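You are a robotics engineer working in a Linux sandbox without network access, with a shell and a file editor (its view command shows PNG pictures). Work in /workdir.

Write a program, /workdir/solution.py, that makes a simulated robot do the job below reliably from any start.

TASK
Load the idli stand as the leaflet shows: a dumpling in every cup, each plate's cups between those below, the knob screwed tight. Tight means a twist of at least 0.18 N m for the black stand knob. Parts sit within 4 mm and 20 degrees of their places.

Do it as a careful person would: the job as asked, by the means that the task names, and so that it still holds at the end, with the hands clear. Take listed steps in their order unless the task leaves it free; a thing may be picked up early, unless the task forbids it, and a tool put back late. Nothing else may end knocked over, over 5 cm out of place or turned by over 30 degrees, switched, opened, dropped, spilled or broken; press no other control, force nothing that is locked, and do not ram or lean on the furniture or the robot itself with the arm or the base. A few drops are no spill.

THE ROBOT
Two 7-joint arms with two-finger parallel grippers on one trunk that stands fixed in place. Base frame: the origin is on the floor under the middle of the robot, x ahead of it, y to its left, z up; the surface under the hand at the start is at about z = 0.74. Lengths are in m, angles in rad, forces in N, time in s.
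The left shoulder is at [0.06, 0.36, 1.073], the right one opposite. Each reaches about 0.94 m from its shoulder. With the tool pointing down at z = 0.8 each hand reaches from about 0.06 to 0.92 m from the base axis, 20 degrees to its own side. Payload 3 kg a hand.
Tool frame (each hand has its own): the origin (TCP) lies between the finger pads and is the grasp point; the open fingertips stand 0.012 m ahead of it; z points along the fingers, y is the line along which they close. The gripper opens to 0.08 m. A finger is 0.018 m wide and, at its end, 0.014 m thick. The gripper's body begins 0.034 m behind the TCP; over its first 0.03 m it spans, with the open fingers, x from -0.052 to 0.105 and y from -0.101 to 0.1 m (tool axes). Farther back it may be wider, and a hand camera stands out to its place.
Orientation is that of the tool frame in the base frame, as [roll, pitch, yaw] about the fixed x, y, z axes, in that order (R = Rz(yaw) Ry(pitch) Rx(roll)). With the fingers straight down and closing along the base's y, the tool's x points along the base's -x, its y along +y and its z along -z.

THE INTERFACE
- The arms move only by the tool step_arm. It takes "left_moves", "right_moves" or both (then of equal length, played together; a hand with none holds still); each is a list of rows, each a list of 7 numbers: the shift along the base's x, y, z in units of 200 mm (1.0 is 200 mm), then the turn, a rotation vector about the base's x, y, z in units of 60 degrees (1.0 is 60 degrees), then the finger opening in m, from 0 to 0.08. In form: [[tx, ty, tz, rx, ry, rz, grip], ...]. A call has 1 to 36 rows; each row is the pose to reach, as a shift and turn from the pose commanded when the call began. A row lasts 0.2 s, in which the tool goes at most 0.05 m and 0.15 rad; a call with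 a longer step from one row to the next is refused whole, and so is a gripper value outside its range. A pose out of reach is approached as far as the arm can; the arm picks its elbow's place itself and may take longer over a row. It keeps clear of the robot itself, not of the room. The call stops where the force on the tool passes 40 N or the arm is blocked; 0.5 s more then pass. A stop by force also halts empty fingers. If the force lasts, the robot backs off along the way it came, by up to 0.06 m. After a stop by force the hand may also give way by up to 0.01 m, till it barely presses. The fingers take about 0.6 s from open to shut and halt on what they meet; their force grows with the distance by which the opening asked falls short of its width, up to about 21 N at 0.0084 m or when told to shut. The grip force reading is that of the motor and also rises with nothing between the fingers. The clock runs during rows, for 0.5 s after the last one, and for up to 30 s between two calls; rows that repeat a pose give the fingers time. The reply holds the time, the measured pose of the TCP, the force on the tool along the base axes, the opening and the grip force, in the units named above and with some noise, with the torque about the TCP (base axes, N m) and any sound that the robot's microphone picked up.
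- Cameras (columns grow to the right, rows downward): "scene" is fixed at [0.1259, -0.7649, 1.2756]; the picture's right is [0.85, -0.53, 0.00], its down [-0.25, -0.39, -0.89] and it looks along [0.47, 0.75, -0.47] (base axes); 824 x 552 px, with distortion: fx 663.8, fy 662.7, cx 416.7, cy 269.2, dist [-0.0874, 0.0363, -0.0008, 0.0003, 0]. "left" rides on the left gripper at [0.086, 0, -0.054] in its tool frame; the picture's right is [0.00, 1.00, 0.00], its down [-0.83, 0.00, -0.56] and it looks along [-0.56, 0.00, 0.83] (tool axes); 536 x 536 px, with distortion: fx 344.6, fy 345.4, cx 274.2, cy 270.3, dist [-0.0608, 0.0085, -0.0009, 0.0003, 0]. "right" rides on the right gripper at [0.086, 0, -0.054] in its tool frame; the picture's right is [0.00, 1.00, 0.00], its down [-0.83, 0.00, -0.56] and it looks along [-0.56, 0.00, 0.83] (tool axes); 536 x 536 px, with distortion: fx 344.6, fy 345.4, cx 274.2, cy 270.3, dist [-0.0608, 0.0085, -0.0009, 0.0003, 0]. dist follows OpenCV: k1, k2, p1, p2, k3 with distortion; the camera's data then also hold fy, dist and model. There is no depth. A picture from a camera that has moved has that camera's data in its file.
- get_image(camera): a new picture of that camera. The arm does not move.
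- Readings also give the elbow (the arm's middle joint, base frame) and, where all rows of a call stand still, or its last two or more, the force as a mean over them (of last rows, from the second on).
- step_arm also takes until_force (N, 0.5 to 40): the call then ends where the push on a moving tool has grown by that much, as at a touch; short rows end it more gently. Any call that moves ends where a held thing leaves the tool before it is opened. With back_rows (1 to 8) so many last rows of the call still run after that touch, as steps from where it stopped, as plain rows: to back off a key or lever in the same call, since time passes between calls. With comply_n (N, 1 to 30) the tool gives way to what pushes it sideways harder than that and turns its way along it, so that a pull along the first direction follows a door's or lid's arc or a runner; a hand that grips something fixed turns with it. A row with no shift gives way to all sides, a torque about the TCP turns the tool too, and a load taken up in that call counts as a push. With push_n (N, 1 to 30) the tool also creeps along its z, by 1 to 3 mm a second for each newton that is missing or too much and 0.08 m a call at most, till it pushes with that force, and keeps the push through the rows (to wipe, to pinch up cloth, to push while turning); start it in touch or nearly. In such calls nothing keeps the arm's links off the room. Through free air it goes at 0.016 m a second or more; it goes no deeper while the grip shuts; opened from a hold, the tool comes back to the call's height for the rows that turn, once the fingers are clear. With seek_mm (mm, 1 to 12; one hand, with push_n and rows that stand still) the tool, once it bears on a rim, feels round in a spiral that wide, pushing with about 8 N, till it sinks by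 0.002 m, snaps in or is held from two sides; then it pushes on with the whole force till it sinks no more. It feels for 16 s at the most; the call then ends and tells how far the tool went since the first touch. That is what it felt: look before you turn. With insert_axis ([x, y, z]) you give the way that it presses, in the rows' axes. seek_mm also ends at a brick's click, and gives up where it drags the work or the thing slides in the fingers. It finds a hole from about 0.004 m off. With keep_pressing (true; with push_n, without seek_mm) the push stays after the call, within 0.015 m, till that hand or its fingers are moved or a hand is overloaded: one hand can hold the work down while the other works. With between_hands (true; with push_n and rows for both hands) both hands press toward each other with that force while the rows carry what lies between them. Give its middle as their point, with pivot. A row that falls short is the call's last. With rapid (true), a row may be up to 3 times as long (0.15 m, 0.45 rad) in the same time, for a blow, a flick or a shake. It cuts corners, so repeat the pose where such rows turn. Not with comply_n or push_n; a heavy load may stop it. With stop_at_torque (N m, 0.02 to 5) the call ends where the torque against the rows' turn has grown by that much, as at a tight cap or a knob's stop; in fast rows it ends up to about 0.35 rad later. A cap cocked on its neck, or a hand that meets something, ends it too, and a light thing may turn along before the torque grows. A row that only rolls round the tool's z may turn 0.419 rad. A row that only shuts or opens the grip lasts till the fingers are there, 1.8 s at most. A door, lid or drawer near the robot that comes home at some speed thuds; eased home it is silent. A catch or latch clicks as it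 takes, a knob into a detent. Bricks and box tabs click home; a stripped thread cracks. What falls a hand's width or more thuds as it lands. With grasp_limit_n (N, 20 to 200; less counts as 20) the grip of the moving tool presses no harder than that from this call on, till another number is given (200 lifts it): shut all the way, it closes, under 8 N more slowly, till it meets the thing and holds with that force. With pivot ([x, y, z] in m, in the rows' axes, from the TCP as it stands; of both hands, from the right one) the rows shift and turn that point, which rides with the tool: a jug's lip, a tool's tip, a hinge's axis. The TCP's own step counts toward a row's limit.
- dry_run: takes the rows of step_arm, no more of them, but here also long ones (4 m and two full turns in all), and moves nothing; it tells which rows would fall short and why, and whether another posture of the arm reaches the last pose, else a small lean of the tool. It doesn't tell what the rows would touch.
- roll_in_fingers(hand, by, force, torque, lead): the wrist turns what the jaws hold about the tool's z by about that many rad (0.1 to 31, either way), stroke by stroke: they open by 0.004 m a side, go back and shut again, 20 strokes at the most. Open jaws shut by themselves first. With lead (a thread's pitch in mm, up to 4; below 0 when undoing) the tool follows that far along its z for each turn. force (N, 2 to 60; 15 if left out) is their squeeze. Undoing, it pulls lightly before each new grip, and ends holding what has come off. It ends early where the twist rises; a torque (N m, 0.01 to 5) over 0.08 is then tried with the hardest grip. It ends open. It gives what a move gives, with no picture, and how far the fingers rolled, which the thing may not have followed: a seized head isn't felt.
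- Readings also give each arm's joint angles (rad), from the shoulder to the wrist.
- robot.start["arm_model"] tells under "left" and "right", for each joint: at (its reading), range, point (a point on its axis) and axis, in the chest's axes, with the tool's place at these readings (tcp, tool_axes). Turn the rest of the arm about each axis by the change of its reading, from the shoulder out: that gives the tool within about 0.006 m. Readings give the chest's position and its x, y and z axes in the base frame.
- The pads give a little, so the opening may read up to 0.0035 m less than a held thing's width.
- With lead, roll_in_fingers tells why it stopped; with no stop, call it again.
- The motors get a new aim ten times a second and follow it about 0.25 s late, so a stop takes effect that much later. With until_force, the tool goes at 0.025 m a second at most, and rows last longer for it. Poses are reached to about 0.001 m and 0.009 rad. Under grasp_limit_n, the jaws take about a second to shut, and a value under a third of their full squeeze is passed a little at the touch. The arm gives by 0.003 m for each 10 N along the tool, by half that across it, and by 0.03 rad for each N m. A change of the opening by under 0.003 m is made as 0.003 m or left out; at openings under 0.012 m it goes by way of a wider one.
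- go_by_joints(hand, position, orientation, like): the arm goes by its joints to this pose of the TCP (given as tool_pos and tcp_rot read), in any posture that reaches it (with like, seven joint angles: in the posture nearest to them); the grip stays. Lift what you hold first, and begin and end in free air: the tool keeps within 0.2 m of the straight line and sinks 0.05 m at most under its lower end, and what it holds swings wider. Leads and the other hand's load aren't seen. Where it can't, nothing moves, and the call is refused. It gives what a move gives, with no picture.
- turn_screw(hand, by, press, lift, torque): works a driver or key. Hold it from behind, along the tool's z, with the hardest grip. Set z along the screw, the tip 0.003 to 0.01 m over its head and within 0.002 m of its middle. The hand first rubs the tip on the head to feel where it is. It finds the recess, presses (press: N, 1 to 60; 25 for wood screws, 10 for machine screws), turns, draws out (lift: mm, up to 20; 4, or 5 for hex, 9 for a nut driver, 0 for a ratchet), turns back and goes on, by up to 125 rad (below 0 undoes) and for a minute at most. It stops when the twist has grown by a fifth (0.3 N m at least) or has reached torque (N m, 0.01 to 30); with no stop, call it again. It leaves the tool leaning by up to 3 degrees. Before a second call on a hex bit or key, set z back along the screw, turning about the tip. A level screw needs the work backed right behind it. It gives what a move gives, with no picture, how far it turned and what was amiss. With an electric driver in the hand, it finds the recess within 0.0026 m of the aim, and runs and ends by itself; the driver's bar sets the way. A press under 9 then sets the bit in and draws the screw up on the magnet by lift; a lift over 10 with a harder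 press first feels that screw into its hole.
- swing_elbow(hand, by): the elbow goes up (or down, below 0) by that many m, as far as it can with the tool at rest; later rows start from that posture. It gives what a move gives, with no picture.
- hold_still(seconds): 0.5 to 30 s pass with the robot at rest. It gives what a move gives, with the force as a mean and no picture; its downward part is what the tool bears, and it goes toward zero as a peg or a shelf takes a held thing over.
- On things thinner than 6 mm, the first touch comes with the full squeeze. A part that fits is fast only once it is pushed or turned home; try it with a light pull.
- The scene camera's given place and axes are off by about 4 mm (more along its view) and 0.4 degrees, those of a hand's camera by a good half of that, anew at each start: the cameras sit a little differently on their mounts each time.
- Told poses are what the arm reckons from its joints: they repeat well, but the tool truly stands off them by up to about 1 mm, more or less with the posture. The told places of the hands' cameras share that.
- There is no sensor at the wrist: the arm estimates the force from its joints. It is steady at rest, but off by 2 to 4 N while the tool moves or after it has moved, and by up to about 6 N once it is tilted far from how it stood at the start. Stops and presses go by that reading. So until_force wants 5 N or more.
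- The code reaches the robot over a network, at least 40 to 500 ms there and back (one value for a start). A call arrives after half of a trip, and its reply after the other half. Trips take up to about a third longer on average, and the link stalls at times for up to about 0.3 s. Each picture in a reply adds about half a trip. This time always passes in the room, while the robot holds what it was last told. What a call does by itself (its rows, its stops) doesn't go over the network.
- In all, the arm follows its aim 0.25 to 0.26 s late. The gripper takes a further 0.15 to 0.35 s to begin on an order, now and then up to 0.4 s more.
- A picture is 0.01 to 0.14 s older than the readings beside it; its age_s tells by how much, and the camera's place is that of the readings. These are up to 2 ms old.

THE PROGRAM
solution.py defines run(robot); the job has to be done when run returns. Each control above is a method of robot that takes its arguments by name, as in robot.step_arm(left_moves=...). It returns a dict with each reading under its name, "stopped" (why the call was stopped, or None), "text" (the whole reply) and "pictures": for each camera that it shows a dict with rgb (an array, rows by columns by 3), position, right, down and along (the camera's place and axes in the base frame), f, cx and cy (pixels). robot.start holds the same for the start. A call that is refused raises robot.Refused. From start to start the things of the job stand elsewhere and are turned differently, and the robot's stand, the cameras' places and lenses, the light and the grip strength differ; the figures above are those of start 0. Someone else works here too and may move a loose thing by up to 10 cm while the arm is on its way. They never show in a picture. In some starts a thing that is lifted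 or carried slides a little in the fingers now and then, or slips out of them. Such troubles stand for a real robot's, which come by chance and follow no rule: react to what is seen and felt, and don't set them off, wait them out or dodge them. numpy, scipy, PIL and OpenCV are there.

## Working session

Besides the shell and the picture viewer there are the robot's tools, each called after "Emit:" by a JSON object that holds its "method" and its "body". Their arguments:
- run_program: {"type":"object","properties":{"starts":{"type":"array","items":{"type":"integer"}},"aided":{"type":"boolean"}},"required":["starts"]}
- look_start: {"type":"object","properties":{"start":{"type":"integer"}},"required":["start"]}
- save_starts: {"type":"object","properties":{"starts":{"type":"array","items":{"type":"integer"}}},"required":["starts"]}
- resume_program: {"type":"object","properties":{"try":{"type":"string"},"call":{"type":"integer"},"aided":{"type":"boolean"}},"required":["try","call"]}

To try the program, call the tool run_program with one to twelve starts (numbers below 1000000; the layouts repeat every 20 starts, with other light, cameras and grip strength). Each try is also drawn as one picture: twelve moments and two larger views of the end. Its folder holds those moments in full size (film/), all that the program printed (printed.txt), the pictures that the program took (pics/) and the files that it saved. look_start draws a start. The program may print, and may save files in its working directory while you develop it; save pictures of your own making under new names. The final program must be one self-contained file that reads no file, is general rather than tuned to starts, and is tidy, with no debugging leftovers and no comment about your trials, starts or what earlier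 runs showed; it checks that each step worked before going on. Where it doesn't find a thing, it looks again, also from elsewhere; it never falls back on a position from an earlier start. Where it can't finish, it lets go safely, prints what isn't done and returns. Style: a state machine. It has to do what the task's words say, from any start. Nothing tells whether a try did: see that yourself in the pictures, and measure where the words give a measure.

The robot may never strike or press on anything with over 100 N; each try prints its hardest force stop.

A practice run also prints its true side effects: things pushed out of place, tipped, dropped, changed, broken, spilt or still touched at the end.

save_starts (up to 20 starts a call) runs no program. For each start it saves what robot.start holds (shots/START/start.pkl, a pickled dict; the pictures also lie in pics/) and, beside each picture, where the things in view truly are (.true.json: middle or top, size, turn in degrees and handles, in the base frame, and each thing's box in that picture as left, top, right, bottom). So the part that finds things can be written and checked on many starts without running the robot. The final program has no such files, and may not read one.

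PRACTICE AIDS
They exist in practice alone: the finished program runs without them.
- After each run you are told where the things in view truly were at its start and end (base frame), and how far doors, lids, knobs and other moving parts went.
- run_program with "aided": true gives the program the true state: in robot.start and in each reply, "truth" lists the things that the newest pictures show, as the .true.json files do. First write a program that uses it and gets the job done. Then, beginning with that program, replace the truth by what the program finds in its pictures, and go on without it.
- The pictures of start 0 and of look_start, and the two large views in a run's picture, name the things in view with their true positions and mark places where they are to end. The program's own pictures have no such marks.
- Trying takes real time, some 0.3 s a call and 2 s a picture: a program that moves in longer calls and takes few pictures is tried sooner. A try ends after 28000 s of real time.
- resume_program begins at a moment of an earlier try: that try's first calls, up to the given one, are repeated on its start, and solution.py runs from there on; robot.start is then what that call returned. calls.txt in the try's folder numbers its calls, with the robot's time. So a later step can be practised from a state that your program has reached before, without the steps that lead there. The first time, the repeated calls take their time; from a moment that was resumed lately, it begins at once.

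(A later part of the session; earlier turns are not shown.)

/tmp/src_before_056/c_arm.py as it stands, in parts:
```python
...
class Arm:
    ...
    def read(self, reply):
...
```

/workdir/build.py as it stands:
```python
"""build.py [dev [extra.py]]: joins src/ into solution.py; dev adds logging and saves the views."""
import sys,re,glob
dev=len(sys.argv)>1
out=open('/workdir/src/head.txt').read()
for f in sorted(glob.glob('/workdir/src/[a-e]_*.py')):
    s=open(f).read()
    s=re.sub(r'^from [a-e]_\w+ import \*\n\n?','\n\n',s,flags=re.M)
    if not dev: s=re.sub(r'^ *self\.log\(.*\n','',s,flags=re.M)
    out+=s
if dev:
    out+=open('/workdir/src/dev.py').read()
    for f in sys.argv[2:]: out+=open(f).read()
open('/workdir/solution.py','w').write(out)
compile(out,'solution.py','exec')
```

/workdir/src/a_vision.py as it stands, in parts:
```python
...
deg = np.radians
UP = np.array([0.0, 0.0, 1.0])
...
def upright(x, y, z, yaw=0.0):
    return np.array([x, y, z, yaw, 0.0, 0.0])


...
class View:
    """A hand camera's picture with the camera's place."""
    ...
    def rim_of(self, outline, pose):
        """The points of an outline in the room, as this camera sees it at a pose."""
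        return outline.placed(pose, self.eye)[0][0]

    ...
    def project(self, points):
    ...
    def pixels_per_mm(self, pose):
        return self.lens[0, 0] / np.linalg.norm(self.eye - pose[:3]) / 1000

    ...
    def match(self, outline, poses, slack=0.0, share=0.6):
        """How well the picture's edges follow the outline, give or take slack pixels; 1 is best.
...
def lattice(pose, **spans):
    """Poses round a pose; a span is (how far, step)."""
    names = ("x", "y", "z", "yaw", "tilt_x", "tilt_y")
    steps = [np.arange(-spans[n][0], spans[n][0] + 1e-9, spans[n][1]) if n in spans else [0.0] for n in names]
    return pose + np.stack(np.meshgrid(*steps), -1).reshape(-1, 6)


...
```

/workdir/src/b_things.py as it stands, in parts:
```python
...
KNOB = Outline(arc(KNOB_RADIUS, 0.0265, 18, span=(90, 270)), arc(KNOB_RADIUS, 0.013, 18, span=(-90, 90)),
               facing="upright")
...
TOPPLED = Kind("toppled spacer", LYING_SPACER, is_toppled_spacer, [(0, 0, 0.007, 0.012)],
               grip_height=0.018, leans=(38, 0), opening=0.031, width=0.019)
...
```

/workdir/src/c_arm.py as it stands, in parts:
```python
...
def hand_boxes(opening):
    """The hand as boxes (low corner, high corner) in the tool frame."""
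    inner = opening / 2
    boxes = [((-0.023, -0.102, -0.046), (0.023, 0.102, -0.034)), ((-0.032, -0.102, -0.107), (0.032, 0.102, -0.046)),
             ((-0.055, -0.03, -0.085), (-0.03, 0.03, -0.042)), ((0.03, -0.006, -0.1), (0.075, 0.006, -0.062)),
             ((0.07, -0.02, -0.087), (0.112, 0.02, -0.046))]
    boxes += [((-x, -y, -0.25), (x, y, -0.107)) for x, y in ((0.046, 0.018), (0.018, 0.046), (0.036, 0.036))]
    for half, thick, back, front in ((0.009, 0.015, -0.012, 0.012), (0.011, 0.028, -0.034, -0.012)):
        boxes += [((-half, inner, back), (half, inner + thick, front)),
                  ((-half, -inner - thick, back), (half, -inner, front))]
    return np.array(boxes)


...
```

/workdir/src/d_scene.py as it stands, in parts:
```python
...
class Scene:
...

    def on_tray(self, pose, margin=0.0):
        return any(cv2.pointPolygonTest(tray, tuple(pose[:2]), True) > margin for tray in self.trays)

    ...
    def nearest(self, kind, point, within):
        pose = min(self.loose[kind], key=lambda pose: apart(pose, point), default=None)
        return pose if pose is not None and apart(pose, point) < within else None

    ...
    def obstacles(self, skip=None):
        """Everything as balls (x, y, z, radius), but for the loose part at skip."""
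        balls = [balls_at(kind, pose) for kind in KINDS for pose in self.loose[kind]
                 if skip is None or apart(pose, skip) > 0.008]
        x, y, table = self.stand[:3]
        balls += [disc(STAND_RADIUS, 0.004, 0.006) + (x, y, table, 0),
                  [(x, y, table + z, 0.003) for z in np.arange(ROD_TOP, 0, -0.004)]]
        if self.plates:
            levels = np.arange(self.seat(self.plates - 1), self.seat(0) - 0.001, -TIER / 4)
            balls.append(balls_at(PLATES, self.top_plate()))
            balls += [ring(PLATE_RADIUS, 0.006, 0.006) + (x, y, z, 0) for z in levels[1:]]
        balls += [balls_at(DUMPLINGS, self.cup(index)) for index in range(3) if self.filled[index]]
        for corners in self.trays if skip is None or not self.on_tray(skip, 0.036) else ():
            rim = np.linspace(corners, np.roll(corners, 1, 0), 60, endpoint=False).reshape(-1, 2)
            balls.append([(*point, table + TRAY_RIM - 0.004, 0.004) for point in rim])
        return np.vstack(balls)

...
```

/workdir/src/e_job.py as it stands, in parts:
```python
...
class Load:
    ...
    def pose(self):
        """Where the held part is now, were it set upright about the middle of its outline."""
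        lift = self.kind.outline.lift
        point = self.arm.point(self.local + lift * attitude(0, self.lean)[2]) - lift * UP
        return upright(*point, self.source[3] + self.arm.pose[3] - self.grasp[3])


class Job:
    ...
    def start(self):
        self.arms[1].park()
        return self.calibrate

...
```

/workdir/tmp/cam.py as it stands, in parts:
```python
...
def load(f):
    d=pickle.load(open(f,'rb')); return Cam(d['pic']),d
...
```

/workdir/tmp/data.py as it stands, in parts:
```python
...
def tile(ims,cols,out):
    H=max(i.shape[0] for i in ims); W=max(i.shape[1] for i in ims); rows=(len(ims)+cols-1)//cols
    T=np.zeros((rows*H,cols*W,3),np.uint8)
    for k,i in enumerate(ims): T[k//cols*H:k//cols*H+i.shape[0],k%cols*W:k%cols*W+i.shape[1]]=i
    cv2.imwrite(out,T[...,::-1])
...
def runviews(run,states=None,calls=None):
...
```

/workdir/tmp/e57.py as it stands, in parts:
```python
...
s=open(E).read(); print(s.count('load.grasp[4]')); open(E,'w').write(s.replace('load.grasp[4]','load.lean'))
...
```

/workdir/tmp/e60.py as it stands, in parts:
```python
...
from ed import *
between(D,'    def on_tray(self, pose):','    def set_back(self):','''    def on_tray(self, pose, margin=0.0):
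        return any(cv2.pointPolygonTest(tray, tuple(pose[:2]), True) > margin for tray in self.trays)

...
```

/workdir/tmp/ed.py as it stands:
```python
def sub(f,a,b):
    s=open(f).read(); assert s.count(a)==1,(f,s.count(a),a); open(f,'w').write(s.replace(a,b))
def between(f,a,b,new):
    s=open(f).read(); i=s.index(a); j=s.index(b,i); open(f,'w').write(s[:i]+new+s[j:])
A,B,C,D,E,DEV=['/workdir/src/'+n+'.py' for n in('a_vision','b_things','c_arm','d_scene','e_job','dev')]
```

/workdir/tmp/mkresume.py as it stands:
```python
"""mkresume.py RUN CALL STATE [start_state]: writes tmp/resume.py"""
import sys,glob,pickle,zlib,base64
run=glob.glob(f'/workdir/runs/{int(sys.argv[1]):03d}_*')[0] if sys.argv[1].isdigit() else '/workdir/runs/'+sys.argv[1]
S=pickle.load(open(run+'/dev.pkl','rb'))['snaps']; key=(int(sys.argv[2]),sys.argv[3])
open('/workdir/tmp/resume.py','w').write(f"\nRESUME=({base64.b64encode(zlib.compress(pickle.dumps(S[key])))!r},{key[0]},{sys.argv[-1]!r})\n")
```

```bash
cd /workdir/tmp; cat > t78.py <<'E'
from t40 import *
import itertools
ims=[]
for n in (0,3,8,11):
    st=pickle.load(open(f'/workdir/shots/{n}/start.pkl','rb'))
    for side in ('right',):
        pos=np.array(st[side+'_tool_pos']); ax=Rotation.from_euler('xyz',st[side+'_tcp_rot']).as_matrix()
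        v=View(st['pictures']['scene'],pos,ax,0.08,np.zeros(6)); K=3; im=cv2.resize(st['pictures']['scene']['rgb'],None,fx=K,fy=K,interpolation=cv2.INTER_CUBIC)
        for ang,col in ((180,(255,0,0)),(225,(0,255,0)),(270,(0,0,255)),(135,(255,255,0))):
            for z in (-0.125,):
                P=(v.project(pos+np.array([[0,0,z],[0.085*np.cos(deg(ang)),0.085*np.sin(deg(ang)),z]])@ax.T)*K).astype(int)
                cv2.line(im,tuple(P[0].tolist()),tuple(P[1].tolist()),col,1); cv2.circle(im,tuple(P[1].tolist()),4,col,-1)
        c=(v.project(pos-0.1*ax[:,2])*K).astype(int); print(c, np.degrees(st[side+'_tcp_rot']))
        im=np.pad(im,((400,400),(400,400),(0,0))); c+=400
        ims.append(im[c[1]-300:c[1]+250,c[0]-350:c[0]+350])
tile(ims,2,'o.png')
E
python t78.py; ls /workdir/runs/058_start47/ /workdir/runs/058_start47/film
```

```text
[1502  147] [-179.96604345    0.         -179.96604345]
[1799  327] [-1.79966043e+02 -5.72957795e-02 -1.79966043e+02]
[1362  -57] [-179.96604345    0.         -179.90874767]
[1274   76] [ 1.80023339e+02  1.14591559e-01 -1.79908748e+02]
/workdir/runs/058_start47/:
calls.txt
dev.pkl
film
film.png
lab.pkl
log.txt
pics
printed.txt
solution.py

/workdir/runs/058_start47/film:
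00_0s.png
01_48s.png
02_102s.png
03_179s.png
04_290s.png
05_478s.png
06_762s.png
07_975s.png
08_1227s.png
09_1526s.png
10_1889s.png
11_2329s.png
```

View /workdir/tmp/o.png

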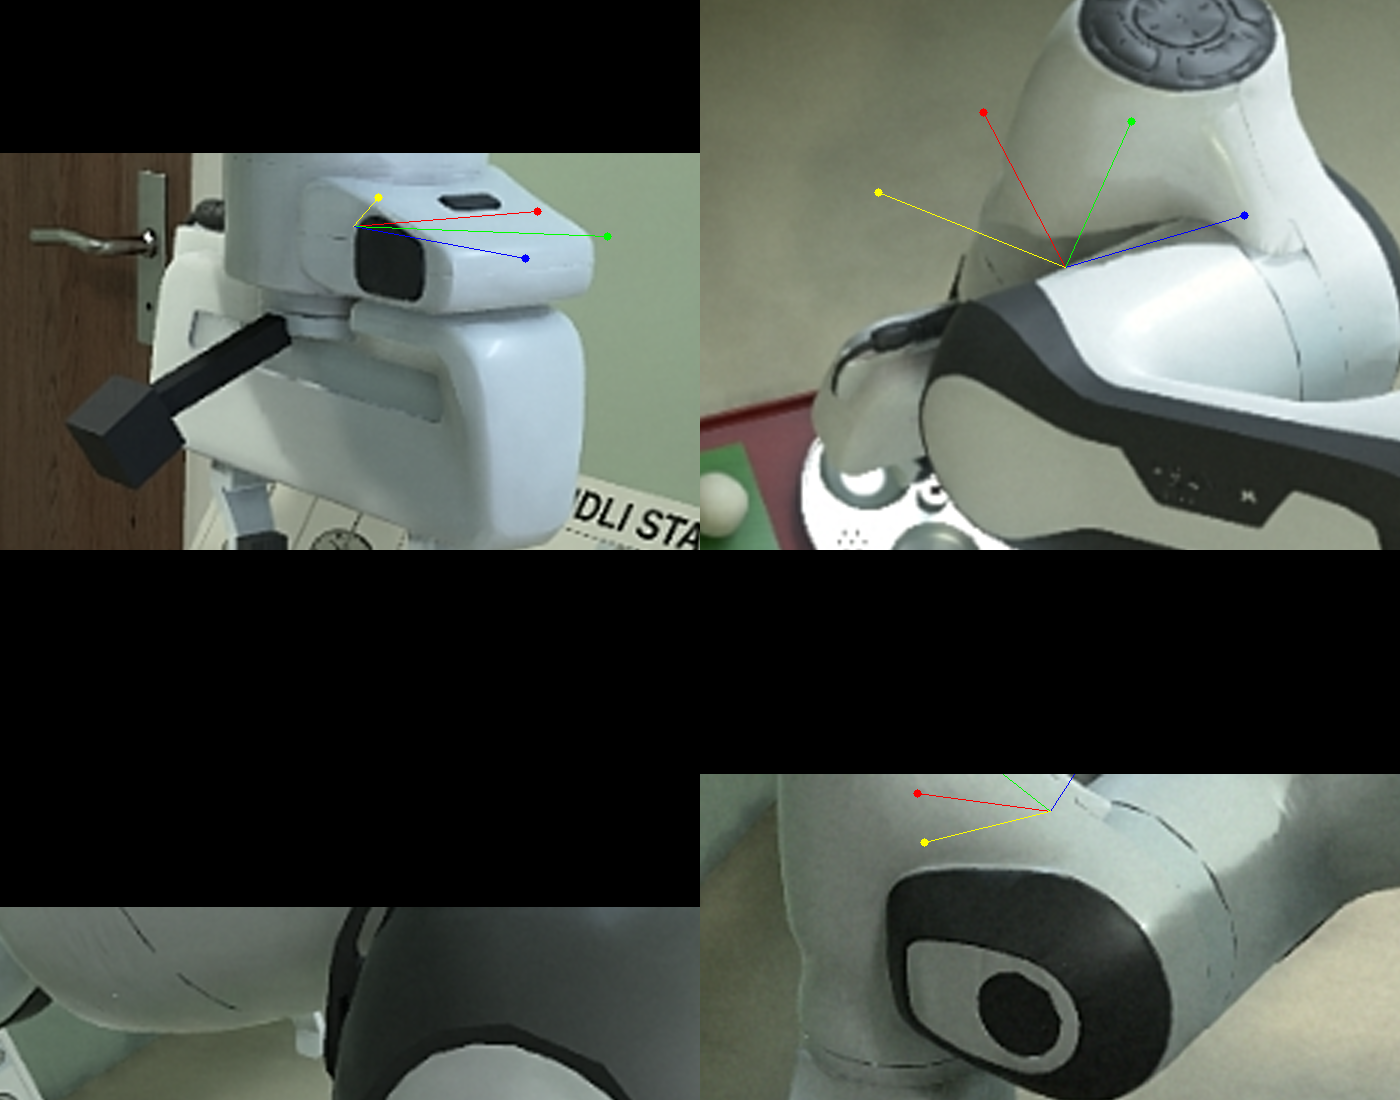

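```bash
cd /workdir; python - <<'E'
import sys; sys.path.insert(0,'/workdir/tmp')
from ed import *
sub(C,"""             ((0.07, -0.02, -0.087), (0.112, 0.02, -0.046))]""","""             ((0.07, -0.02, -0.087), (0.112, 0.02, -0.046)), ((-0.027, -0.092, -0.155), (0.027, 0.0, -0.107))]""")
E
python build.py dev; cd tmp; time python t75.py
```

```text
Counter({(False, False): 204, (True, True): 26})
7 s153/230(220)/0(0)/12
4 d131/80(45)/12(12)/14 s140/85(155)/0(38)/14
19 d182/110(30)/24(12)/10
18 d169/-100(35)/12(12)/11
17 s100/-10(-10)/38(38)/3
16 s179/-90(-70)/38(38)/8
15 s124/-20(-20)/10(10)/15
14 s184/-85(155)/38(38)/11 d172/-110(-40)/12(12)/11
13 
12 d138/-75(-40)/12(12)/13
11 s138/90(120)/38(38)/16
10 
9 d170/75(30)/12(12)/17
8 d148/-110(-160)/0(12)/9
6 
5 d152/-90(-20)/12(12)/15 d180/-75(-20)/12(12)/14 s263/-40(-40)/38(38)/8
3 s99/170(170)/38(38)/6
2 d128/85(65)/12(12)/14 d169/-100(20)/24(12)/12 d189/-55(5)/12(12)/16 d203/-115(5)/36(12)/10 d215/20(5)/12(12)/16 d218/25(-0)/12(12)/29 d237/20(-0)/12(12)/16 d257/-10(-0)/12(12)/17 d258/-5(-0)/12(12)/17 d278/-5(-0)/12(12)/29 d168/-10(-0)/0(12)/1
1 s128/145(-95)/38(38)/15
0 s134/105(125)/38(38)/14
real	6m22.794s
user	6m21.442s
sys	0m0.796s
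```

```bash
cd /workdir; python - <<'E'
import sys; sys.path.insert(0,'/workdir/tmp')
from ed import *
sub(D,'''        """Everything as balls (x, y, z, radius), but for the loose part at skip."""
''','''        """Everything as balls (x, y, z, radius), but for the loose part at skip.

        The fingers that take a part which stands on a tray keep above the trays' rims.
        """
''')
sub(D,'''        for corners in self.trays if skip is None or not self.on_tray(skip, 0.036) else ():
''','''        above_rims = skip is not None and self.on_tray(skip) and self.nearest(TOPPLED, skip, 0.008) is None
        for corners in () if above_rims else self.trays:
''')
sub(D,'''    def on_tray(self, pose, margin=0.0):
        return any(cv2.pointPolygonTest(tray, tuple(pose[:2]), True) > margin for tray in self.trays)''','''    def on_tray(self, pose):
        return any(cv2.pointPolygonTest(tray, tuple(pose[:2]), False) > 0 for tray in self.trays)''')
E
grep -n "on_tray" src/*.py; python tmp/mkresume.py 055_start55 322 recover; python build.py dev tmp/resume.py
```

```text
src/d_scene.py:116:                found = [pose if self.on_tray(pose) else settle([view], kind.outline, pose - upright(0, 0, TRAY), 0.005)
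src/d_scene.py:117:                         for pose in found if self.on_tray(pose) or not is_glint(view, pose)]
src/d_scene.py:132:    def on_tray(self, pose):
src/d_scene.py:153:        return [spot for spot in spots if self.on_tray(spot) and apart(spot, self.stand) > HEMMED_IN
src/d_scene.py:171:        above_rims = skip is not None and self.on_tray(skip) and self.nearest(TOPPLED, skip, 0.008) is None
```

Emit:
{"method": "resume_program", "body": {"try": "055_start55", "call": 322}}

```text
start 55: the program ran to its end; ended at 2048 s after 696 calls; force stops 0; side effects: none; picture: runs/059_start55/film.png
truly, at the start (base frame, m): idli stand middle [0.573, 0.075, 0.826], turned -77.0 degrees; idli plate middle [0.473, 0.411, 0.756], turned -90.0 degrees; rice dumpling middle [0.525, 0.284, 0.761], turned -90.0 degrees; rice dumpling middle [0.6, 0.284, 0.761], turned -40.0 degrees; rice dumpling middle [0.675, 0.284, 0.761], turned 10.0 degrees; steel spacer middle [0.435, 0.281, 0.754], turned -90.0 degrees; idli plate middle [0.473, -0.283, 0.756], turned -72.0 degrees; rice dumpling middle [0.519, -0.153, 0.761], turned -67.0 degrees; rice dumpling middle [0.594, -0.15, 0.761], turned -17.0 degrees; rice dumpling middle [0.668, -0.146, 0.761], turned 33.0 degrees; steel spacer middle [0.429, -0.156, 0.754], turned -87.0 degrees; idli plate middle [0.647, 0.411, 0.756], turned -60.0 degrees; rice dumpling middle [0.525, 0.214, 0.761], turned -50.0 degrees; rice dumpling middle [0.6, 0.214, 0.761], turned 0.0 degrees; rice dumpling middle [0.675, 0.214, 0.761], turned 50.0 degrees; steel spacer middle [0.689, 0.12, 0.75], turned 82.0 degrees
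truly, at the end (base frame, m): idli stand middle [0.569, 0.067, 0.826], turned -84.0 degrees; idli plate middle [0.569, 0.067, 0.81], turned -38.0 degrees; rice dumpling middle [0.546, 0.031, 0.857], turned -173.0 degrees; rice dumpling middle [0.595, 0.104, 0.897], turned 36.0 degrees; idli plate middle [0.569, 0.067, 0.89], turned -35.0 degrees; rice dumpling middle [0.527, 0.072, 0.897], turned -57.0 degrees; rice dumpling middle [0.551, 0.107, 0.857], turned 46.0 degrees; rice dumpling middle [0.588, 0.03, 0.897], turned 101.0 degrees; idli plate middle [0.57, 0.067, 0.77], turned -97.0 degrees; idli plate middle [0.569, 0.067, 0.85], turned 25.0 degrees; black stand knob middle [0.569, 0.067, 0.916], turned 158.0 degrees; red tray middle [0.56, 0.337, 0.746], turned -90.0 degrees
approach: the dumpling is not where it was
grip: the right arm stopped: stopped in row 6 (right hand): the held thing left the tool; the commanded pose is now the measured one
screw_on: the knob does not go onto the rod
screw_on: the knob does not go onto the rod
screw_on: the knob does not go onto the rod
```

```bash
cd /workdir; grep -n -v -E " q |cup |centre|held|plan |wedge|inspect rice|inspect dumpling" runs/059_start55/log.txt | cut -c1-230 | grep -v -E "approach dumpling|grip dumpling" | head -120
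```

```text
1: 343 survey {'plate': 2, 'spacer': 1, 'dumpling': 6, 'knob': 1, 'toppled spacer': 1} [0.572 0.0739 0.74] 0.7494
2: 345 inspect None dz -0.7921 yaw 59.58 at [573 74.4] [0.781] [0.823 0.901 0.826] off [0.854 1.02 0.459] collar 0.1929 knob 0.2286 1110
4: 348 approach toppled spacer left [0.446 0.284 0.744 3.01] [0 0] [-95 0] -95 [0.093 -1.13 -0.0845 -8.22 0 0]
5: 352 grip toppled spacer 0.0197 0 20 [446 283 766]
6: 352 down toppled spacer 0.0197 0 20 0.5 [-0.606 0.0192 -0.112]
7: 353 standup [0.446 0.263 0.766] [10 0] 1.026
8: 355 down [-0.206 0.219 0.488] 2.8 0.0197
9: 368   ! survey go_by_joints None [] []
10: 376 survey {'plate': 2, 'spacer': 1, 'dumpling': 6, 'knob': 1, 'toppled spacer': 1} [0.572 0.0742 0.74] 0.7494
11: 378 inspect None dz -0.5399 yaw 59.62 at [573 74.4] [0.778] [0.802 0.895 0.815] off [1.03 1.08 0.515] collar 0.178 knob 0.1967 1110
13: 381 approach toppled spacer left [0.447 0.265 0.744 1.72] [0 0] [-80 38] -80 [0.606 -1.76 -0.0845 34.1 0 0]
14: 385 grip toppled spacer 0.0162 0 19.5 [449 262 762]
15: 385 down toppled spacer 0.0162 0 19.5 4.5 [0.716 -0.443 0.288]
16: 386 standup [0.448 0.283 0.762] [-95 -25] 1.573
17: 388 down [0.716 -0.243 0.288] 1 0.0162
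18: 408 survey {'plate': 2, 'spacer': 2, 'dumpling': 6, 'knob': 1, 'toppled spacer': 0} [0.571 0.0739 0.74] 0.7494
19: 410 inspect None dz -0.3182 yaw 59.61 at [572 74.6] [0.794] [0.804 0.9 0.81] off [0.924 1.03 0.447] collar 0.1461 knob 0.1679 1110
21: 412   ! approach go_by_joints None [] []
22: 414 approach spacer left [0.448 0.281 0.744 0] [0 0] [-130 38] -130 [0.151 -0.965 -0.0845 0 0 0]
23: 418 grip spacer 0.0168 0 20.3 [449 280 768]
24: 418 down spacer 0.0168 0 20.3 2.6 [0.308 -0.373 -0.0119]
25: 421 load spacer [0.566 -0.0191 -1.28] [0 0 0] [0.834]
26: 421 standup [0.448 0.28 0.762] [-95 -25] 1.871
27: 423   ! tip_spacer step_arm stopped in row 4 (left hand): changed by as much as was asked;  [] [([1.1, 0.9, 0.7], 0.0162, 20.6, 0.7623)]
28: 423 down [0.308 0.427 0.488] 0.7 0.0162
29: 443 survey {'plate': 2, 'spacer': 1, 'dumpling': 6, 'knob': 1, 'toppled spacer': 1} [0.572 0.0739 0.74] 0.7494
30: 445 inspect None dz -0.4998 yaw 59.61 at [572 74.2] [0.777] [0.821 0.894 0.796] off [0.957 1.04 0.415] collar 0.1816 knob 0.1991 1110
32: 448 approach toppled spacer left [0.448 0.273 0.744 1.48] [0 0] [-95 38] -95 [0.527 -2.01 -0.0845 18.6 0 0]
33: 452 grip toppled spacer 0.0162 0 20.2 [449 270 762]
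34: 452 down toppled spacer 0.0162 0 20.2 2.6 [0.302 -0.632 -0.0119]
35: 453 standup [0.449 0.291 0.762] [-95 -25] 1.122
36: 455 down [0.502 -0.132 0.688] 2.2 0.0162
37: 475 survey {'plate': 2, 'spacer': 2, 'dumpling': 6, 'knob': 1, 'toppled spacer': 0} [0.571 0.0739 0.74] 0.7494
38: 477 inspect None dz -0.4814 yaw 59.59 at [572 74.4] [0.791] [0.8 0.898 0.784] off [1.06 1.03 0.613] collar 0.1675 knob 0.1968 1110
40: 480 approach spacer left [0.448 0.29 0.744 0] [0 0] [-130 38] -130 [0.314 -1.12 -0.0845 0 0 0]
41: 484 grip spacer 0.0168 0 20.1 [448 288 768]
42: 484 down spacer 0.0168 0 20.1 4.4 [-0.23 -0.435 0.188]
43: 487 load spacer [-0.117 -0.0167 -1.42] [0 0 0] [0.906]
44: 487 rod True [-0.29 0.739] [0.425 0.259] [0.75] [0.736]
45: 491 poke [-0.17 0.0872 -9.48] [-0.6, -0.8, 2.5]
46: 492 down [-0.534 -0.458 0.566] None [0.9, -2.6, 2.6]
47: 497 inspect spacer dz -0.9589 yaw 59.76 at [572 74.6] [0.751] [0.843 0.595 0.722] off [0.557 0.634 0.691] collar 0.6296 knob 0.2633 1111
49: 500 approach plate right [0.649 -0.276 0.743 0.834] [0 0] [90 38] 162 [-2.32 2.57 2.38 1.21 0 0]
50: 504 grip plate 0.0185 0 19.9 [647 -273 774]
51: 504 down plate 0.0185 0 19.9 1.7 [0.319 0.374 0.397]
52: 507 load plate [0.255 -0.144 -0.101] [0.258 -0.974 -0.711] [0.73]
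53: 507 rod True [1.73 -0.409] [0.67 -0.199] [0.224] [0.851]
54: 511 poke [-0.572 0.485 -9.89] [-4.3, 0.2, -0.5]
55: 512   ! thread step_arm stopped in row 10 (right hand): changed by as much as was asked;  [] [([-2.7, -0.2, 2.5], 0.0184, 19.7, 0.8698)]
56: 512 down [-0.351 0.58 1.74] stopped in row 10 (right hand): the force on the tool changed by as much as was asked; the commanded pose now lies on the row's line, as far along as the tool got [-2.7, -0.2, 2.5]
57: 517 inspect plate dz -0.3322 yaw 123.4 at [574 74.3] [0.837] [0.206 0.333 0.271] off [0 0 0] collar -0.2343 knob 0.1161 0000
60: 520 TROUBLE approach: the dumpling is not where it was
61: 538 survey {'plate': 1, 'spacer': 1, 'dumpling': 6, 'knob': 1, 'toppled spacer': 0} [0.573 0.0744 0.74] 0.7494
62: 540 inspect None dz 0.1314 yaw 123.4 at [573 74.4] [0.796] [0.106 -0.0464 0.155] off [0 0 0] collar 0.2622 knob 0.279 0000
88: 622   ! approach go_by_joints None [] []
89: 624 approach spacer right [0.427 -0.154 0.744 0] [0 0] [-85 38] -65 [2.04 -1.15 0.0845 0 0 0]
90: 628 grip spacer 0.0173 0 20.3 [430 -155 768]
91: 628 down spacer 0.0173 0 20.3 -0.3 [0.057 -0.0149 0.304]
94: 650 survey {'plate': 1, 'spacer': 1, 'dumpling': 3, 'knob': 1, 'toppled spacer': 0} [0.573 0.0766 0.74] 0.7494
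95: 652 inspect None dz -0.6828 yaw 123.5 at [573 74.8] [0.898] [0.887 0.822 0.824] off [0.737 1.44 1.41] collar 0.05259 knob 0.1796 1110
97: 655 approach spacer right [0.414 -0.151 0.744 0] [0 0] [-35 38] -50 [1.79 -0.752 0.0845 0 0 0]
98: 659 grip spacer 0.0167 0 19.5 [416 -152 768]
99: 659 down spacer 0.0167 0 19.5 1.1 [0.519 0.044 -0.396]
100: 662 load spacer [0.568 0.255 -0.84] [0 0 0] [0.747]
101: 662 rod True [-0.224 0.421] [-0.164 0.171] [0.789] [0.803]
102: 666 poke [-0.0686 0.201 -9.86] [1.3, 0.2, 0.1]
103: 667 down [0.107 -0.868 0.168] None [0.4, -1.7, -0.3]
104: 672 inspect spacer dz -0.2949 yaw 123.4 at [574 74.9] [0.853] [0.77 0.901 0.8] off [0.784 1.07 0.79] collar 0.5993 knob 0.2706 1111
106: 674 approach plate right [0.472 -0.286 0.742 0.311] [0 0] [85 38] 130.5 [1.59 4.13 2.58 -1.06 0 0]
107: 678 grip plate 0.0173 0 20 [473 -283 774]
108: 678 down plate 0.0173 0 20 1.8 [-0.207 -0.806 -0.0704]
109: 681 load plate [-0.0886 0.203 -0.521] [-0.249 0.379 0] [0.798]
110: 681 rod True [0 -1.03] [0.376 -0.831] [0.499] [0.822]
111: 685 poke [-0.637 0.602 -9.8] [-4.4, -0.1, 2.8]
112: 686 down [-1.13 0.628 0.395] None [-3.3, -1.0, 1.7]
113: 691 inspect plate dz -0.4875 yaw 63.58 at [574 74] [0.811] [0.223 0.0772 0.144] off [0 0 0] collar 0.1845 knob 0.06919 0000
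115: 693   ! approach go_by_joints None [] []
140: 776 approach knob right [0.441 -0.102 0.744 0] [0 0] [40 0] 40 [0.671 0.949 0.0845 0 0 0]
141: 780 grip knob 0.033 0 20.1 [442 -101 772]
142: 780 down knob 0.033 0 20.1 1.9 [-0.232 -0.0146 0.804]
143: 783 rod True [-0.875 -0.692] [1.02 1.14] [0.42] [0.172]
144: 787   ! screw_on step_arm stopped in row 2 (right hand): changed by as much as was asked;  [] [([-3.7, -1.6, 0.3], 0.0325, 20.1, 0.9404)]
145: 788   ! screw_on step_arm stopped in row 2 (right hand): changed by as much as was asked;  [] [([-2.9, -1.2, 0.1], 0.0325, 20.0, 0.9404)]
146: 788 poke [0.199 -0.921 0.7] [-2.9, -1.2, 0.1]
147: 792   ! screw_on step_arm stopped in row 3 (right hand): changed by as much as was asked;  [] [([-4.1, -2.3, 1.6], 0.0325, 20.4, 0.9419)]
148: 793   ! screw_on step_arm stopped in row 2 (right hand): changed by as much as was asked;  [] [([-4.6, -2.6, 1.3], 0.0325, 20.0, 0.9419)]
149: 793 poke [-0.337 -0.335 2.2] [-4.6, -2.6, 1.3]
150: 797   ! screw_on step_arm stopped in row 3 (right hand): changed by as much as was asked;  [] [([-2.8, -3.8, -0.1], 0.0326, 20.1, 0.941)]
151: 798   ! screw_on step_arm stopped in row 2 (right hand): changed by as much as was asked;  [] [([-2.3, -4.7, 0.5], 0.0326, 20.0, 0.941)]
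152: 798 poke [-0.379 -1.53 1.3] [-2.3, -4.7, 0.5]
153: 802   ! screw_on step_arm stopped in row 2 (right hand): changed by as much as was asked;  [] [([-1.7, -1.4, 0.5], 0.0325, 19.9, 0.9407)]
154: 803   ! screw_on step_arm stopped in row 2 (right hand): changed by as much as was asked;  [] [([-1.7, -0.6, 0.7], 0.0325, 20.0, 0.9407)]
155: 803 poke [-0.0456 0.783 1] [-1.7, -0.6, 0.7]
156: 807   ! screw_on step_arm stopped in row 3 (right hand): changed by as much as was asked;  [] [([0.9, -0.7, 0.5], 0.0325, 20.1, 0.9409)]
157: 808   ! screw_on step_arm stopped in row 3 (right hand): changed by as much as was asked;  [] [([0.3, 0.5, 1.2], 0.0325, 20.1, 0.9409)]
158: 808 poke [1.36 0.556 1.2] [0.3, 0.5, 1.2]
159: 812   ! screw_on step_arm stopped in row 3 (right hand): changed by as much as was asked;  [] [([-5.0, 1.0, 0.7], 0.0325, 20.1, 0.9408)]
160: 813   ! screw_on step_arm stopped in row 2 (right hand): changed by as much as was asked;  [] [([-4.2, 1.9, 0.7], 0.0325, 19.5, 0.9408)]
161: 813 poke [-2.31 1.99 1.1] [-4.2, 1.9, 0.7]
162: 817   ! screw_on step_arm stopped in row 2 (right hand): changed by as much as was asked;  [] [([-1.9, -0.9, -0.7], 0.0325, 20.7, 0.944)]
163: 818   ! screw_on step_arm stopped in row 2 (right hand): changed by as much as was asked;  [] [([-3.2, -2.7, 0.1], 0.0325, 19.9, 0.942)]
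164: 818 poke [-0.28 -0.348 2.3] [-3.2, -2.7, 0.1]
165: 819 TROUBLE screw_on: the knob does not go onto the rod
166: 823 rod True [-2.01 -3.9] [0.209 0.21] [0.547] [0.194]
167: 827   ! screw_on step_arm stopped in row 3 (right hand): changed by as much as was asked;  [] [([-3.2, -1.0, -0.1], 0.0325, 20.1, 0.9406)]
168: 828   ! screw_on step_arm stopped in row 3 (right hand): changed by as much as was asked;  [] [([-1.8, -0.4, -0.5], 0.0325, 20.0, 0.9406)]
169: 828 poke [0.792 0.265 0.902] [-1.8, -0.4, -0.5]
170: 832   ! screw_on step_arm stopped in row 3 (right hand): changed by as much as was asked;  [] [([0.7, 0.0, -1.7], 0.0325, 19.5, 0.9407)]
171: 833   ! screw_on step_arm stopped in row 2 (right hand): changed by as much as was asked;  [] [([1.1, 0.0, -1.3], 0.0325, 19.5, 0.9407)]
172: 833 poke [1.29 -0.0737 1] [1.1, 0.0, -1.3]
173: 837   ! screw_on step_arm stopped in row 3 (right hand): changed by as much as was asked;  [] [([-0.8, -4.0, 0.3], 0.0325, 20.3, 0.9408)]
174: 838   ! screw_on step_arm stopped in row 2 (right hand): changed by as much as was asked;  [] [([-1.0, -3.7, -0.2], 0.0325, 20.2, 0.9407)]
175: 838 poke [0.143 -1.02 1] [-1.0, -3.7, -0.2]
176: 842   ! screw_on step_arm stopped in row 2 (right hand): changed by as much as was asked;  [] [([-0.2, -2.7, 0.4], 0.0325, 19.9, 0.9406)]
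177: 843   ! screw_on step_arm stopped in row 2 (right hand): changed by as much as was asked;  [] [([0.1, -2.0, 1.0], 0.0325, 19.7, 0.9406)]
178: 843 poke [0.367 -0.367 0.901] [0.1, -2.0, 1.0]
179: 847   ! screw_on step_arm stopped in row 3 (right hand): changed by as much as was asked;  [] [([-0.6, 1.3, 0.7], 0.0325, 20.4, 0.9407)]
180: 848   ! screw_on step_arm stopped in row 2 (right hand): changed by as much as was asked;  [] [([-0.3, 1.3, 0.6], 0.0325, 20.0, 0.9407)]
181: 848 poke [0.367 1.17 1] [-0.3, 1.3, 0.6]
182: 852   ! screw_on step_arm stopped in row 3 (right hand): changed by as much as was asked;  [] [([-3.2, -1.7, 1.8], 0.0325, 19.6, 0.9406)]
```

```bash
cd /workdir; awk 'NR>=182' runs/059_start55/log.txt | grep -v "!" | cut -c1-200 | head -50; echo; for f in runs/05[035]*/log.txt; do echo -n "$(basename $(dirname $f)) "; awk '/down knob/{k=1; printf "%s | ", $NF} k&&/poke/{printf "%s %s %s ; ", $3,$4,$5} /rolled/{k=0} END{print ""}' $f; done
```

```text
 853 poke [-0.744 0.829 1] [-3.6, -1.7, 1.3]
 858 poke [0 0.127 0.902] [-1.8, 0.0, 0.0]
 859 TROUBLE screw_on: the knob does not go onto the rod
 863 rod True [-1.31 -2.5] [0.2 -0.0588] [0.648] [0.262]
 868 poke [1.07 0.339 0.9] [-2.5, -1.7, 2.0]
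 873 poke [-0.443 0.588 2.2] [-4.6, 0.9, 0.1]
 878 poke [-0.25 -0.843 1] [-4.1, -2.1, -0.1]
 883 poke [-0.158 0.328 1.1] [-1.4, -1.8, 1.6]
 888 poke [-0.0495 0.178 0.999] [-2.8, -1.3, 1.4]
 893 poke [-1.07 0.685 0.999] [-5.2, -1.8, -1.0]
 898 poke [-1.59 0.0741 0.799] [-4.0, -5.1, -0.1]
 899 TROUBLE screw_on: the knob does not go onto the rod
 924 survey {'plate': 0, 'spacer': 0, 'dumpling': 0, 'knob': 1, 'toppled spacer': 0} [0.569 0.0681 0.74] 0.7494
 926 inspect None dz -0.7522 yaw 62.64 at [569 66.7] [0.881] [0.848 0.916 0.847] off [0.869 1.24 2.47] collar 0.284 knob 0.29 1110
 926 q left [0.293 0.051 0.258 1.95 0.059 1.26 0.532]
 929 approach knob right [0.441 -0.102 0.744 0] [0 0] [-5 0] -5 [0.78 0.172 0.0845 0 0 0]
 933 grip knob 0.0326 0 20 [442 -102 771]
 933 down knob 0.0326 0 20 1 [0.485 -0.213 0.204]
 936 rod True [-0.851 -0.123] [0.396 -0.558] [0.743] [0.108]
 941 poke [0 -0.509 -3.8] [-1.3, -2.0, 1.6]
 946 rolled [569 65.4 932] the twist at the wrist rose to the torque asked for
 949 inspect None dz -0.969 yaw 61.36 at [569 66.7] [0.804] [0.792 0.71 0.893] off [1.66 0.917 1.92] collar -0.09986 knob 0.8191 1111
 951 reach True [-0.242 -0.744]
 982 idle right 90 -0.0006667 0.05836 [0.07 -0.04 -0.01 -0.02 0.04 -0.01 -0.03 -0.12 -0.02 -0.06 -0.03 -0.04 -0.02 -0.02 0 0.01 0.12 0.11 0.1 0 -0.04 -0.08 0.01 -0.02 -0.09 -0.02 0.05 0.12 0.02 0]
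 985 grip knob 0.0326 0 19.8 [569 67.2 931]
 987 twist 0.03067 0.03067 930.9 11.7 0.0326
 988 twist 0.0006667 0.01567 930.9 13.8 0.0326
 989 twist 0.0006667 0.01067 930.9 12.9 0.0326
 990 twist 0.02067 0.01317 930.8 15 0.0326
 991 twist -0.01933 0.006667 930.7 12.6 0.0328
 992 twist 0.01067 0.007333 930.6 14.5 0.0328
 993 twist -0.04933 -0.0007619 930.5 14.1 0.0328
 994 twist -0.02933 -0.004333 930.1 14.1 0.0328
 995 twist 0.01067 -0.006833 930 13.1 0.0328
 996 twist -0.01933 -0.009333 929.9 12.5 0.0328
 997 twist 0.07067 -0.0005833 929.8 12.7 0.0326
 998 twist 0.1407 0.01442 929.7 13.5 0.0326
 999 twist 0.1907 0.04067 929.7 12.9 0.0326
1000 twist 0.1807 0.06192 929.5 12.6 0.0326
1001 twist 0.2507 0.09942 929.4 12.2 0.0326
1002 twist 0.2007 0.1282 929.3 12.8 0.0326
1003 twist 0.1407 0.1444 929.2 13.1 0.0326
1004 twist 0.1907 0.1707 929.1 13.2 0.0326
1005 twist 0.1907 0.1857 929 11.7 0.0326
1006 twist 0.2507 0.1994 928.8 13.4 0.0328
1007 twist 0.3007 0.2132 928.7 12.3 0.0328
1008 twist 0.2707 0.2244 928.5 13 0.0328
1009 twist 0.4007 0.2432 928.5 12.5 0.0328
1010 twist 0.4407 0.2732 928.5 13.8 0.033
1013 eased 928.5 -0.8

050_start103 -0.0254] | [0.119 -0.707 -4.1] ; 
050_start27 0] | [0.522 0 -4.5] ; 
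050_start28 -0.256] | [-0.203 0.105 -4.4] ; 
050_start29 -0.126] | [0.0727 0.194 -2.2] ; 
050_start30 0.0249] | [-0.0738 -0.25 -4.49] ; 
050_start31 0.865] | [-0.638 -0.536 -4.6] ; 
050_start32 0.222] | [0.254 -0.295 -4.1] ; 
050_start33 0.249] | [-0.12 0.41 -1.4] ; [-0.42 0.31 -1.8] ; 
050_start34 
050_start35 0.403] | [-0.0523 -0.206 -4.7] ; 
050_start36 -0.377] | [0.31 0.492 -4.8] ; 
050_start38 1.18] | [0.761 0.274 -4.4] ; 
053_start103 -0.235] | [0.0168 -0.194 -2.7] ; 
053_start27 0.421] | [0.0452 -0.408 -4.2] ; 
053_start40 0.387] | [-0.35 -0.325 -4.6] ; 
053_start41 0.0401] | [-0.19 0.176 -4.1] ; 
053_start42 0.539] | [0.511 -0.234 -4.3] ; 
053_start43 0.979] | [-0.054 0.354 -4.7] ; 
053_start44 -0.0732] | [0.0211 0.772 -4.2] ; 
053_start45 -0.561] | [-0.173 -0.128 -4.5] ; 
053_start46 0.362] | [-0.401 -0.507 -4.3] ; 
053_start47 0.141] | [1.03 0.037 -1.2] ; [1.12 0.551 -4.1] ; 
053_start48 -0.163] | [-1.04 -0.0539 -4.4] ; 
053_start49 -0.575] | [-0.953 0.0989 -4.6] ; 
055_start50 
055_start51 0.322] | [0.22 0.0582 -4.2] ; 
055_start52 -0.372] | [0.292 -0.0954 -4.4] ; 
055_start53 -0.128] | [-0.358 -0.0912 -4.6] ; 
055_start54 0.12] | [-0.471 -0.162 -4.2] ; 
055_start55 
055_start56 -0.117] | [0.482 0.144 -4] ; 
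055_start57 -0.0494] | [-0.133 -0.293 -4.4] ; 
055_start58 0.63] | [-0.351 -1.2 -3.6] ; 
055_start59 -0.0523] | [-0.655 -0.189 -4.5] ; 
055_start64 0.488] | [0.254 -0.218 -4.2] ; 
055_start67 -0.33] | [0.0716 -0.157 -4.7] ; 
```

```bash
cd /workdir/tmp; cat t40.py | head -60; cat > t79.py <<'E'
from t40 import *
import re
ims=[]
for run in ['059_start55']+[r.split('/')[-1] for r in sorted(glob.glob('/workdir/runs/05[035]*'))]:
    D=pickle.load(open(f'/workdir/runs/{run}/dev.pkl','rb'))
    calls=[d['call'] for d in D['views'] if d['state']=='sight' and d['scene']['load'] and d['scene']['load']['kind']=='knob']
    log=open(f'/workdir/runs/{run}/log.txt').read().splitlines()
    for v,d in zip(runviews(run,states=['sight'],calls=calls),[d for d in D['views'] if d['call'] in calls and d['state']=='sight']):
        l=d['scene']['load']; p=upright(*(d['pos']+d['rot']@l['local']))
        P=lattice(p-upright(0,0,0.004),z=(0.008,0.0005)); s=v.match(KNOB,P,slack=0.5*v.pixels_per_mm(p),share=0.3)
        pk=next((x.split('poke')[1].split(']')[0].split()[-1] for x in log if ' poke ' in x and int(x.split()[0])>=d['call']),None)
        print(run,d['call'],'dz %.1f'%((P[s.argmax(),2]-p[2])*1e3),'score %.2f'%s.max(),'poke',pk)
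        if run.startswith('059') or len(ims)<6:
            im=v.picture['rgb'].copy()
            for q in v.project(v.rim_of(KNOB,p)): cv2.circle(im,tuple(np.round(q).astype(int).tolist()),1,(255,255,0),-1)
            c=v.project(p[:3]+0.02*UP).astype(int); ims.append(cv2.resize(im[c[1]-110:c[1]+110,c[0]-110:c[0]+110],None,fx=2,fy=2))
tile(ims,3,'o.png')
E
python t79.py
```

```text
from data import *
from e_job import *
import types
def job_from(run,key):
    D=pickle.load(open(f'/workdir/runs/{run}/dev.pkl','rb')); d=D['snaps'][key]
    st=pickle.load(open('/workdir/shots/0/start.pkl','rb'))
    robot=types.SimpleNamespace(start=st,Refused=RuntimeError)
    j=Job(robot); K={k.name:k for k in KINDS}; A={a.side:a for a in j.arms}
    for a,x in zip(j.arms,d['arms']): a.__dict__.update(x); a.pos,a.axes=a.aim
    j.scene.__dict__.update(d['scene']); j.scene.loose={k:d['scene']['loose'].get(k.name,[]) for k in KINDS}
    j.arm=A[d['arm']]; j.placed=K.get(d['placed']); j.uncalibrated=[]
    if d['load']:
        l=d['load']; j.load=Load(K[l['kind']],A[l['arm']],l['source'],l['grasp'],l.get('lean',l['grasp'][4]),l['end_yaw']); j.load.__dict__.update({k:v for k,v in l.items() if k not in('kind','arm')})
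    Job.log=lambda s,*a:print(*a)
    return j
def show(arm,p): 
    w,f,s,t,r=arm.posture(p); b=np.arccos(f@attitude(*p[3:])[:,2]); print(arm.side,np.round(p[:3],3),np.degrees(p[3:]).round(1),'stretch %.3f twist %.2f bend %.2f roll %.2f'%(s,t,b,r),'strain',round(arm.strain(p),2))
if __name__=='__main__':
    j=job_from('028_start6',(598,'fill_cup')); show(j.arm,j.arm.pose); c,i,p=j.cup_plan(j.arm); show(j.arm,at_height(p,j.arm.table+TRAVEL))
    j2=job_from('028_start6',(599,'recover')); show(j2.arm,j2.arm.pose)
    print()
    j=job_from('028_start6',(708,'sight')); show(j.arm,j.arm.pose); show(j.arm,j.rod_route(j.load.end_yaw,j.load.grasp[4])[0])
    D=pickle.load(open(f'/workdir/runs/028_start6/dev.pkl','rb')); print([k for k in D['snaps'] if k[0]>705])
    j2=job_from('028_start6',(709,'finish')); show(j2.arm,j2.arm.pose)
    print()
    j=job_from('028_start4',(634,'inspect')); show(j.arm,j.arm.pose); scene,arm=j.scene,j.arm
    yaws = [yaw for yaw in arm.yaws() if abs(wrap(yaw - scene.top_yaw, CUP_TURN)) > deg(48)]
    point = np.r_[scene.stand[:2], scene.seat(max(scene.plates - 1, 0)) + PLATE_FACE]
    show(arm,arm.peer(point, 0.29, deg(8), yaws))
    j2=job_from('028_start4',(635,'recover')); show(j2.arm,j2.arm.pose)
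059_start55 783 dz -4.0 score 0.74 poke 0.7
059_start55 823 dz -6.5 score 0.74 poke 0.902
059_start55 863 dz -6.0 score 0.75 poke 0.9
059_start55 936 dz 1.0 score 0.80 poke -3.8
050_start103 709 dz 0.5 score 0.80 poke -4.1
050_start27 683 dz 1.0 score 0.76 poke -4.5
050_start28 604 dz 0.0 score 0.80 poke -4.4
050_start29 510 dz -2.0 score 0.80 poke -2.2
050_start30 519 dz 1.0 score 0.77 poke -4.49
050_start31 566 dz 0.5 score 0.75 poke -4.6
050_start32 592 dz 0.0 score 0.73 poke -4.1
050_start33 554 dz 1.0 score 0.77 poke -1.4
050_start35 578 dz 1.0 score 0.78 poke -4.7
050_start36 540 dz -0.5 score 0.79 poke -4.8
050_start38 522 dz 1.0 score 0.76 poke -4.4
053_start103 601 dz 1.5 score 0.84 poke -2.7
053_start27 580 dz 0.5 score 0.77 poke -4.2
053_start40 511 dz 0.5 score 0.74 poke -4.6
053_start41 533 dz 0.5 score 0.67 poke -4.1
053_start42 581 dz 0.5 score 0.73 poke -4.3
053_start43 510 dz 1.0 score 0.78 poke -4.7
053_start44 636 dz -0.5 score 0.71 poke -4.2
053_start45 521 dz 1.0 score 0.73 poke -4.5
053_start46 527 dz 0.0 score 0.77 poke -4.3
053_start47 605 dz 2.0 score 0.77 poke -1.2
053_start48 541 dz 0.5 score 0.78 poke -4.4
053_start49 537 dz 0.5 score 0.82 poke -4.6
055_start51 573 dz 1.5 score 0.80 poke -4.2
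055_start52 522 dz 1.0 score 0.77 poke -4.4
055_start53 513 dz 2.0 score 0.79 poke -4.6
055_start54 510 dz 0.5 score 0.76 poke -4.2
055_start56 545 dz 1.0 score 0.76 poke -4
055_start57 537 dz 1.0 score 0.80 poke -4.4
055_start58 533 dz 0.0 score 0.73 poke -3.6
055_start59 556 dz 1.5 score 0.72 poke -4.5
055_start64 554 dz 1.0 score 0.78 poke -4.2
055_start67 564 dz 1.5 score 0.75 poke -4.7
```

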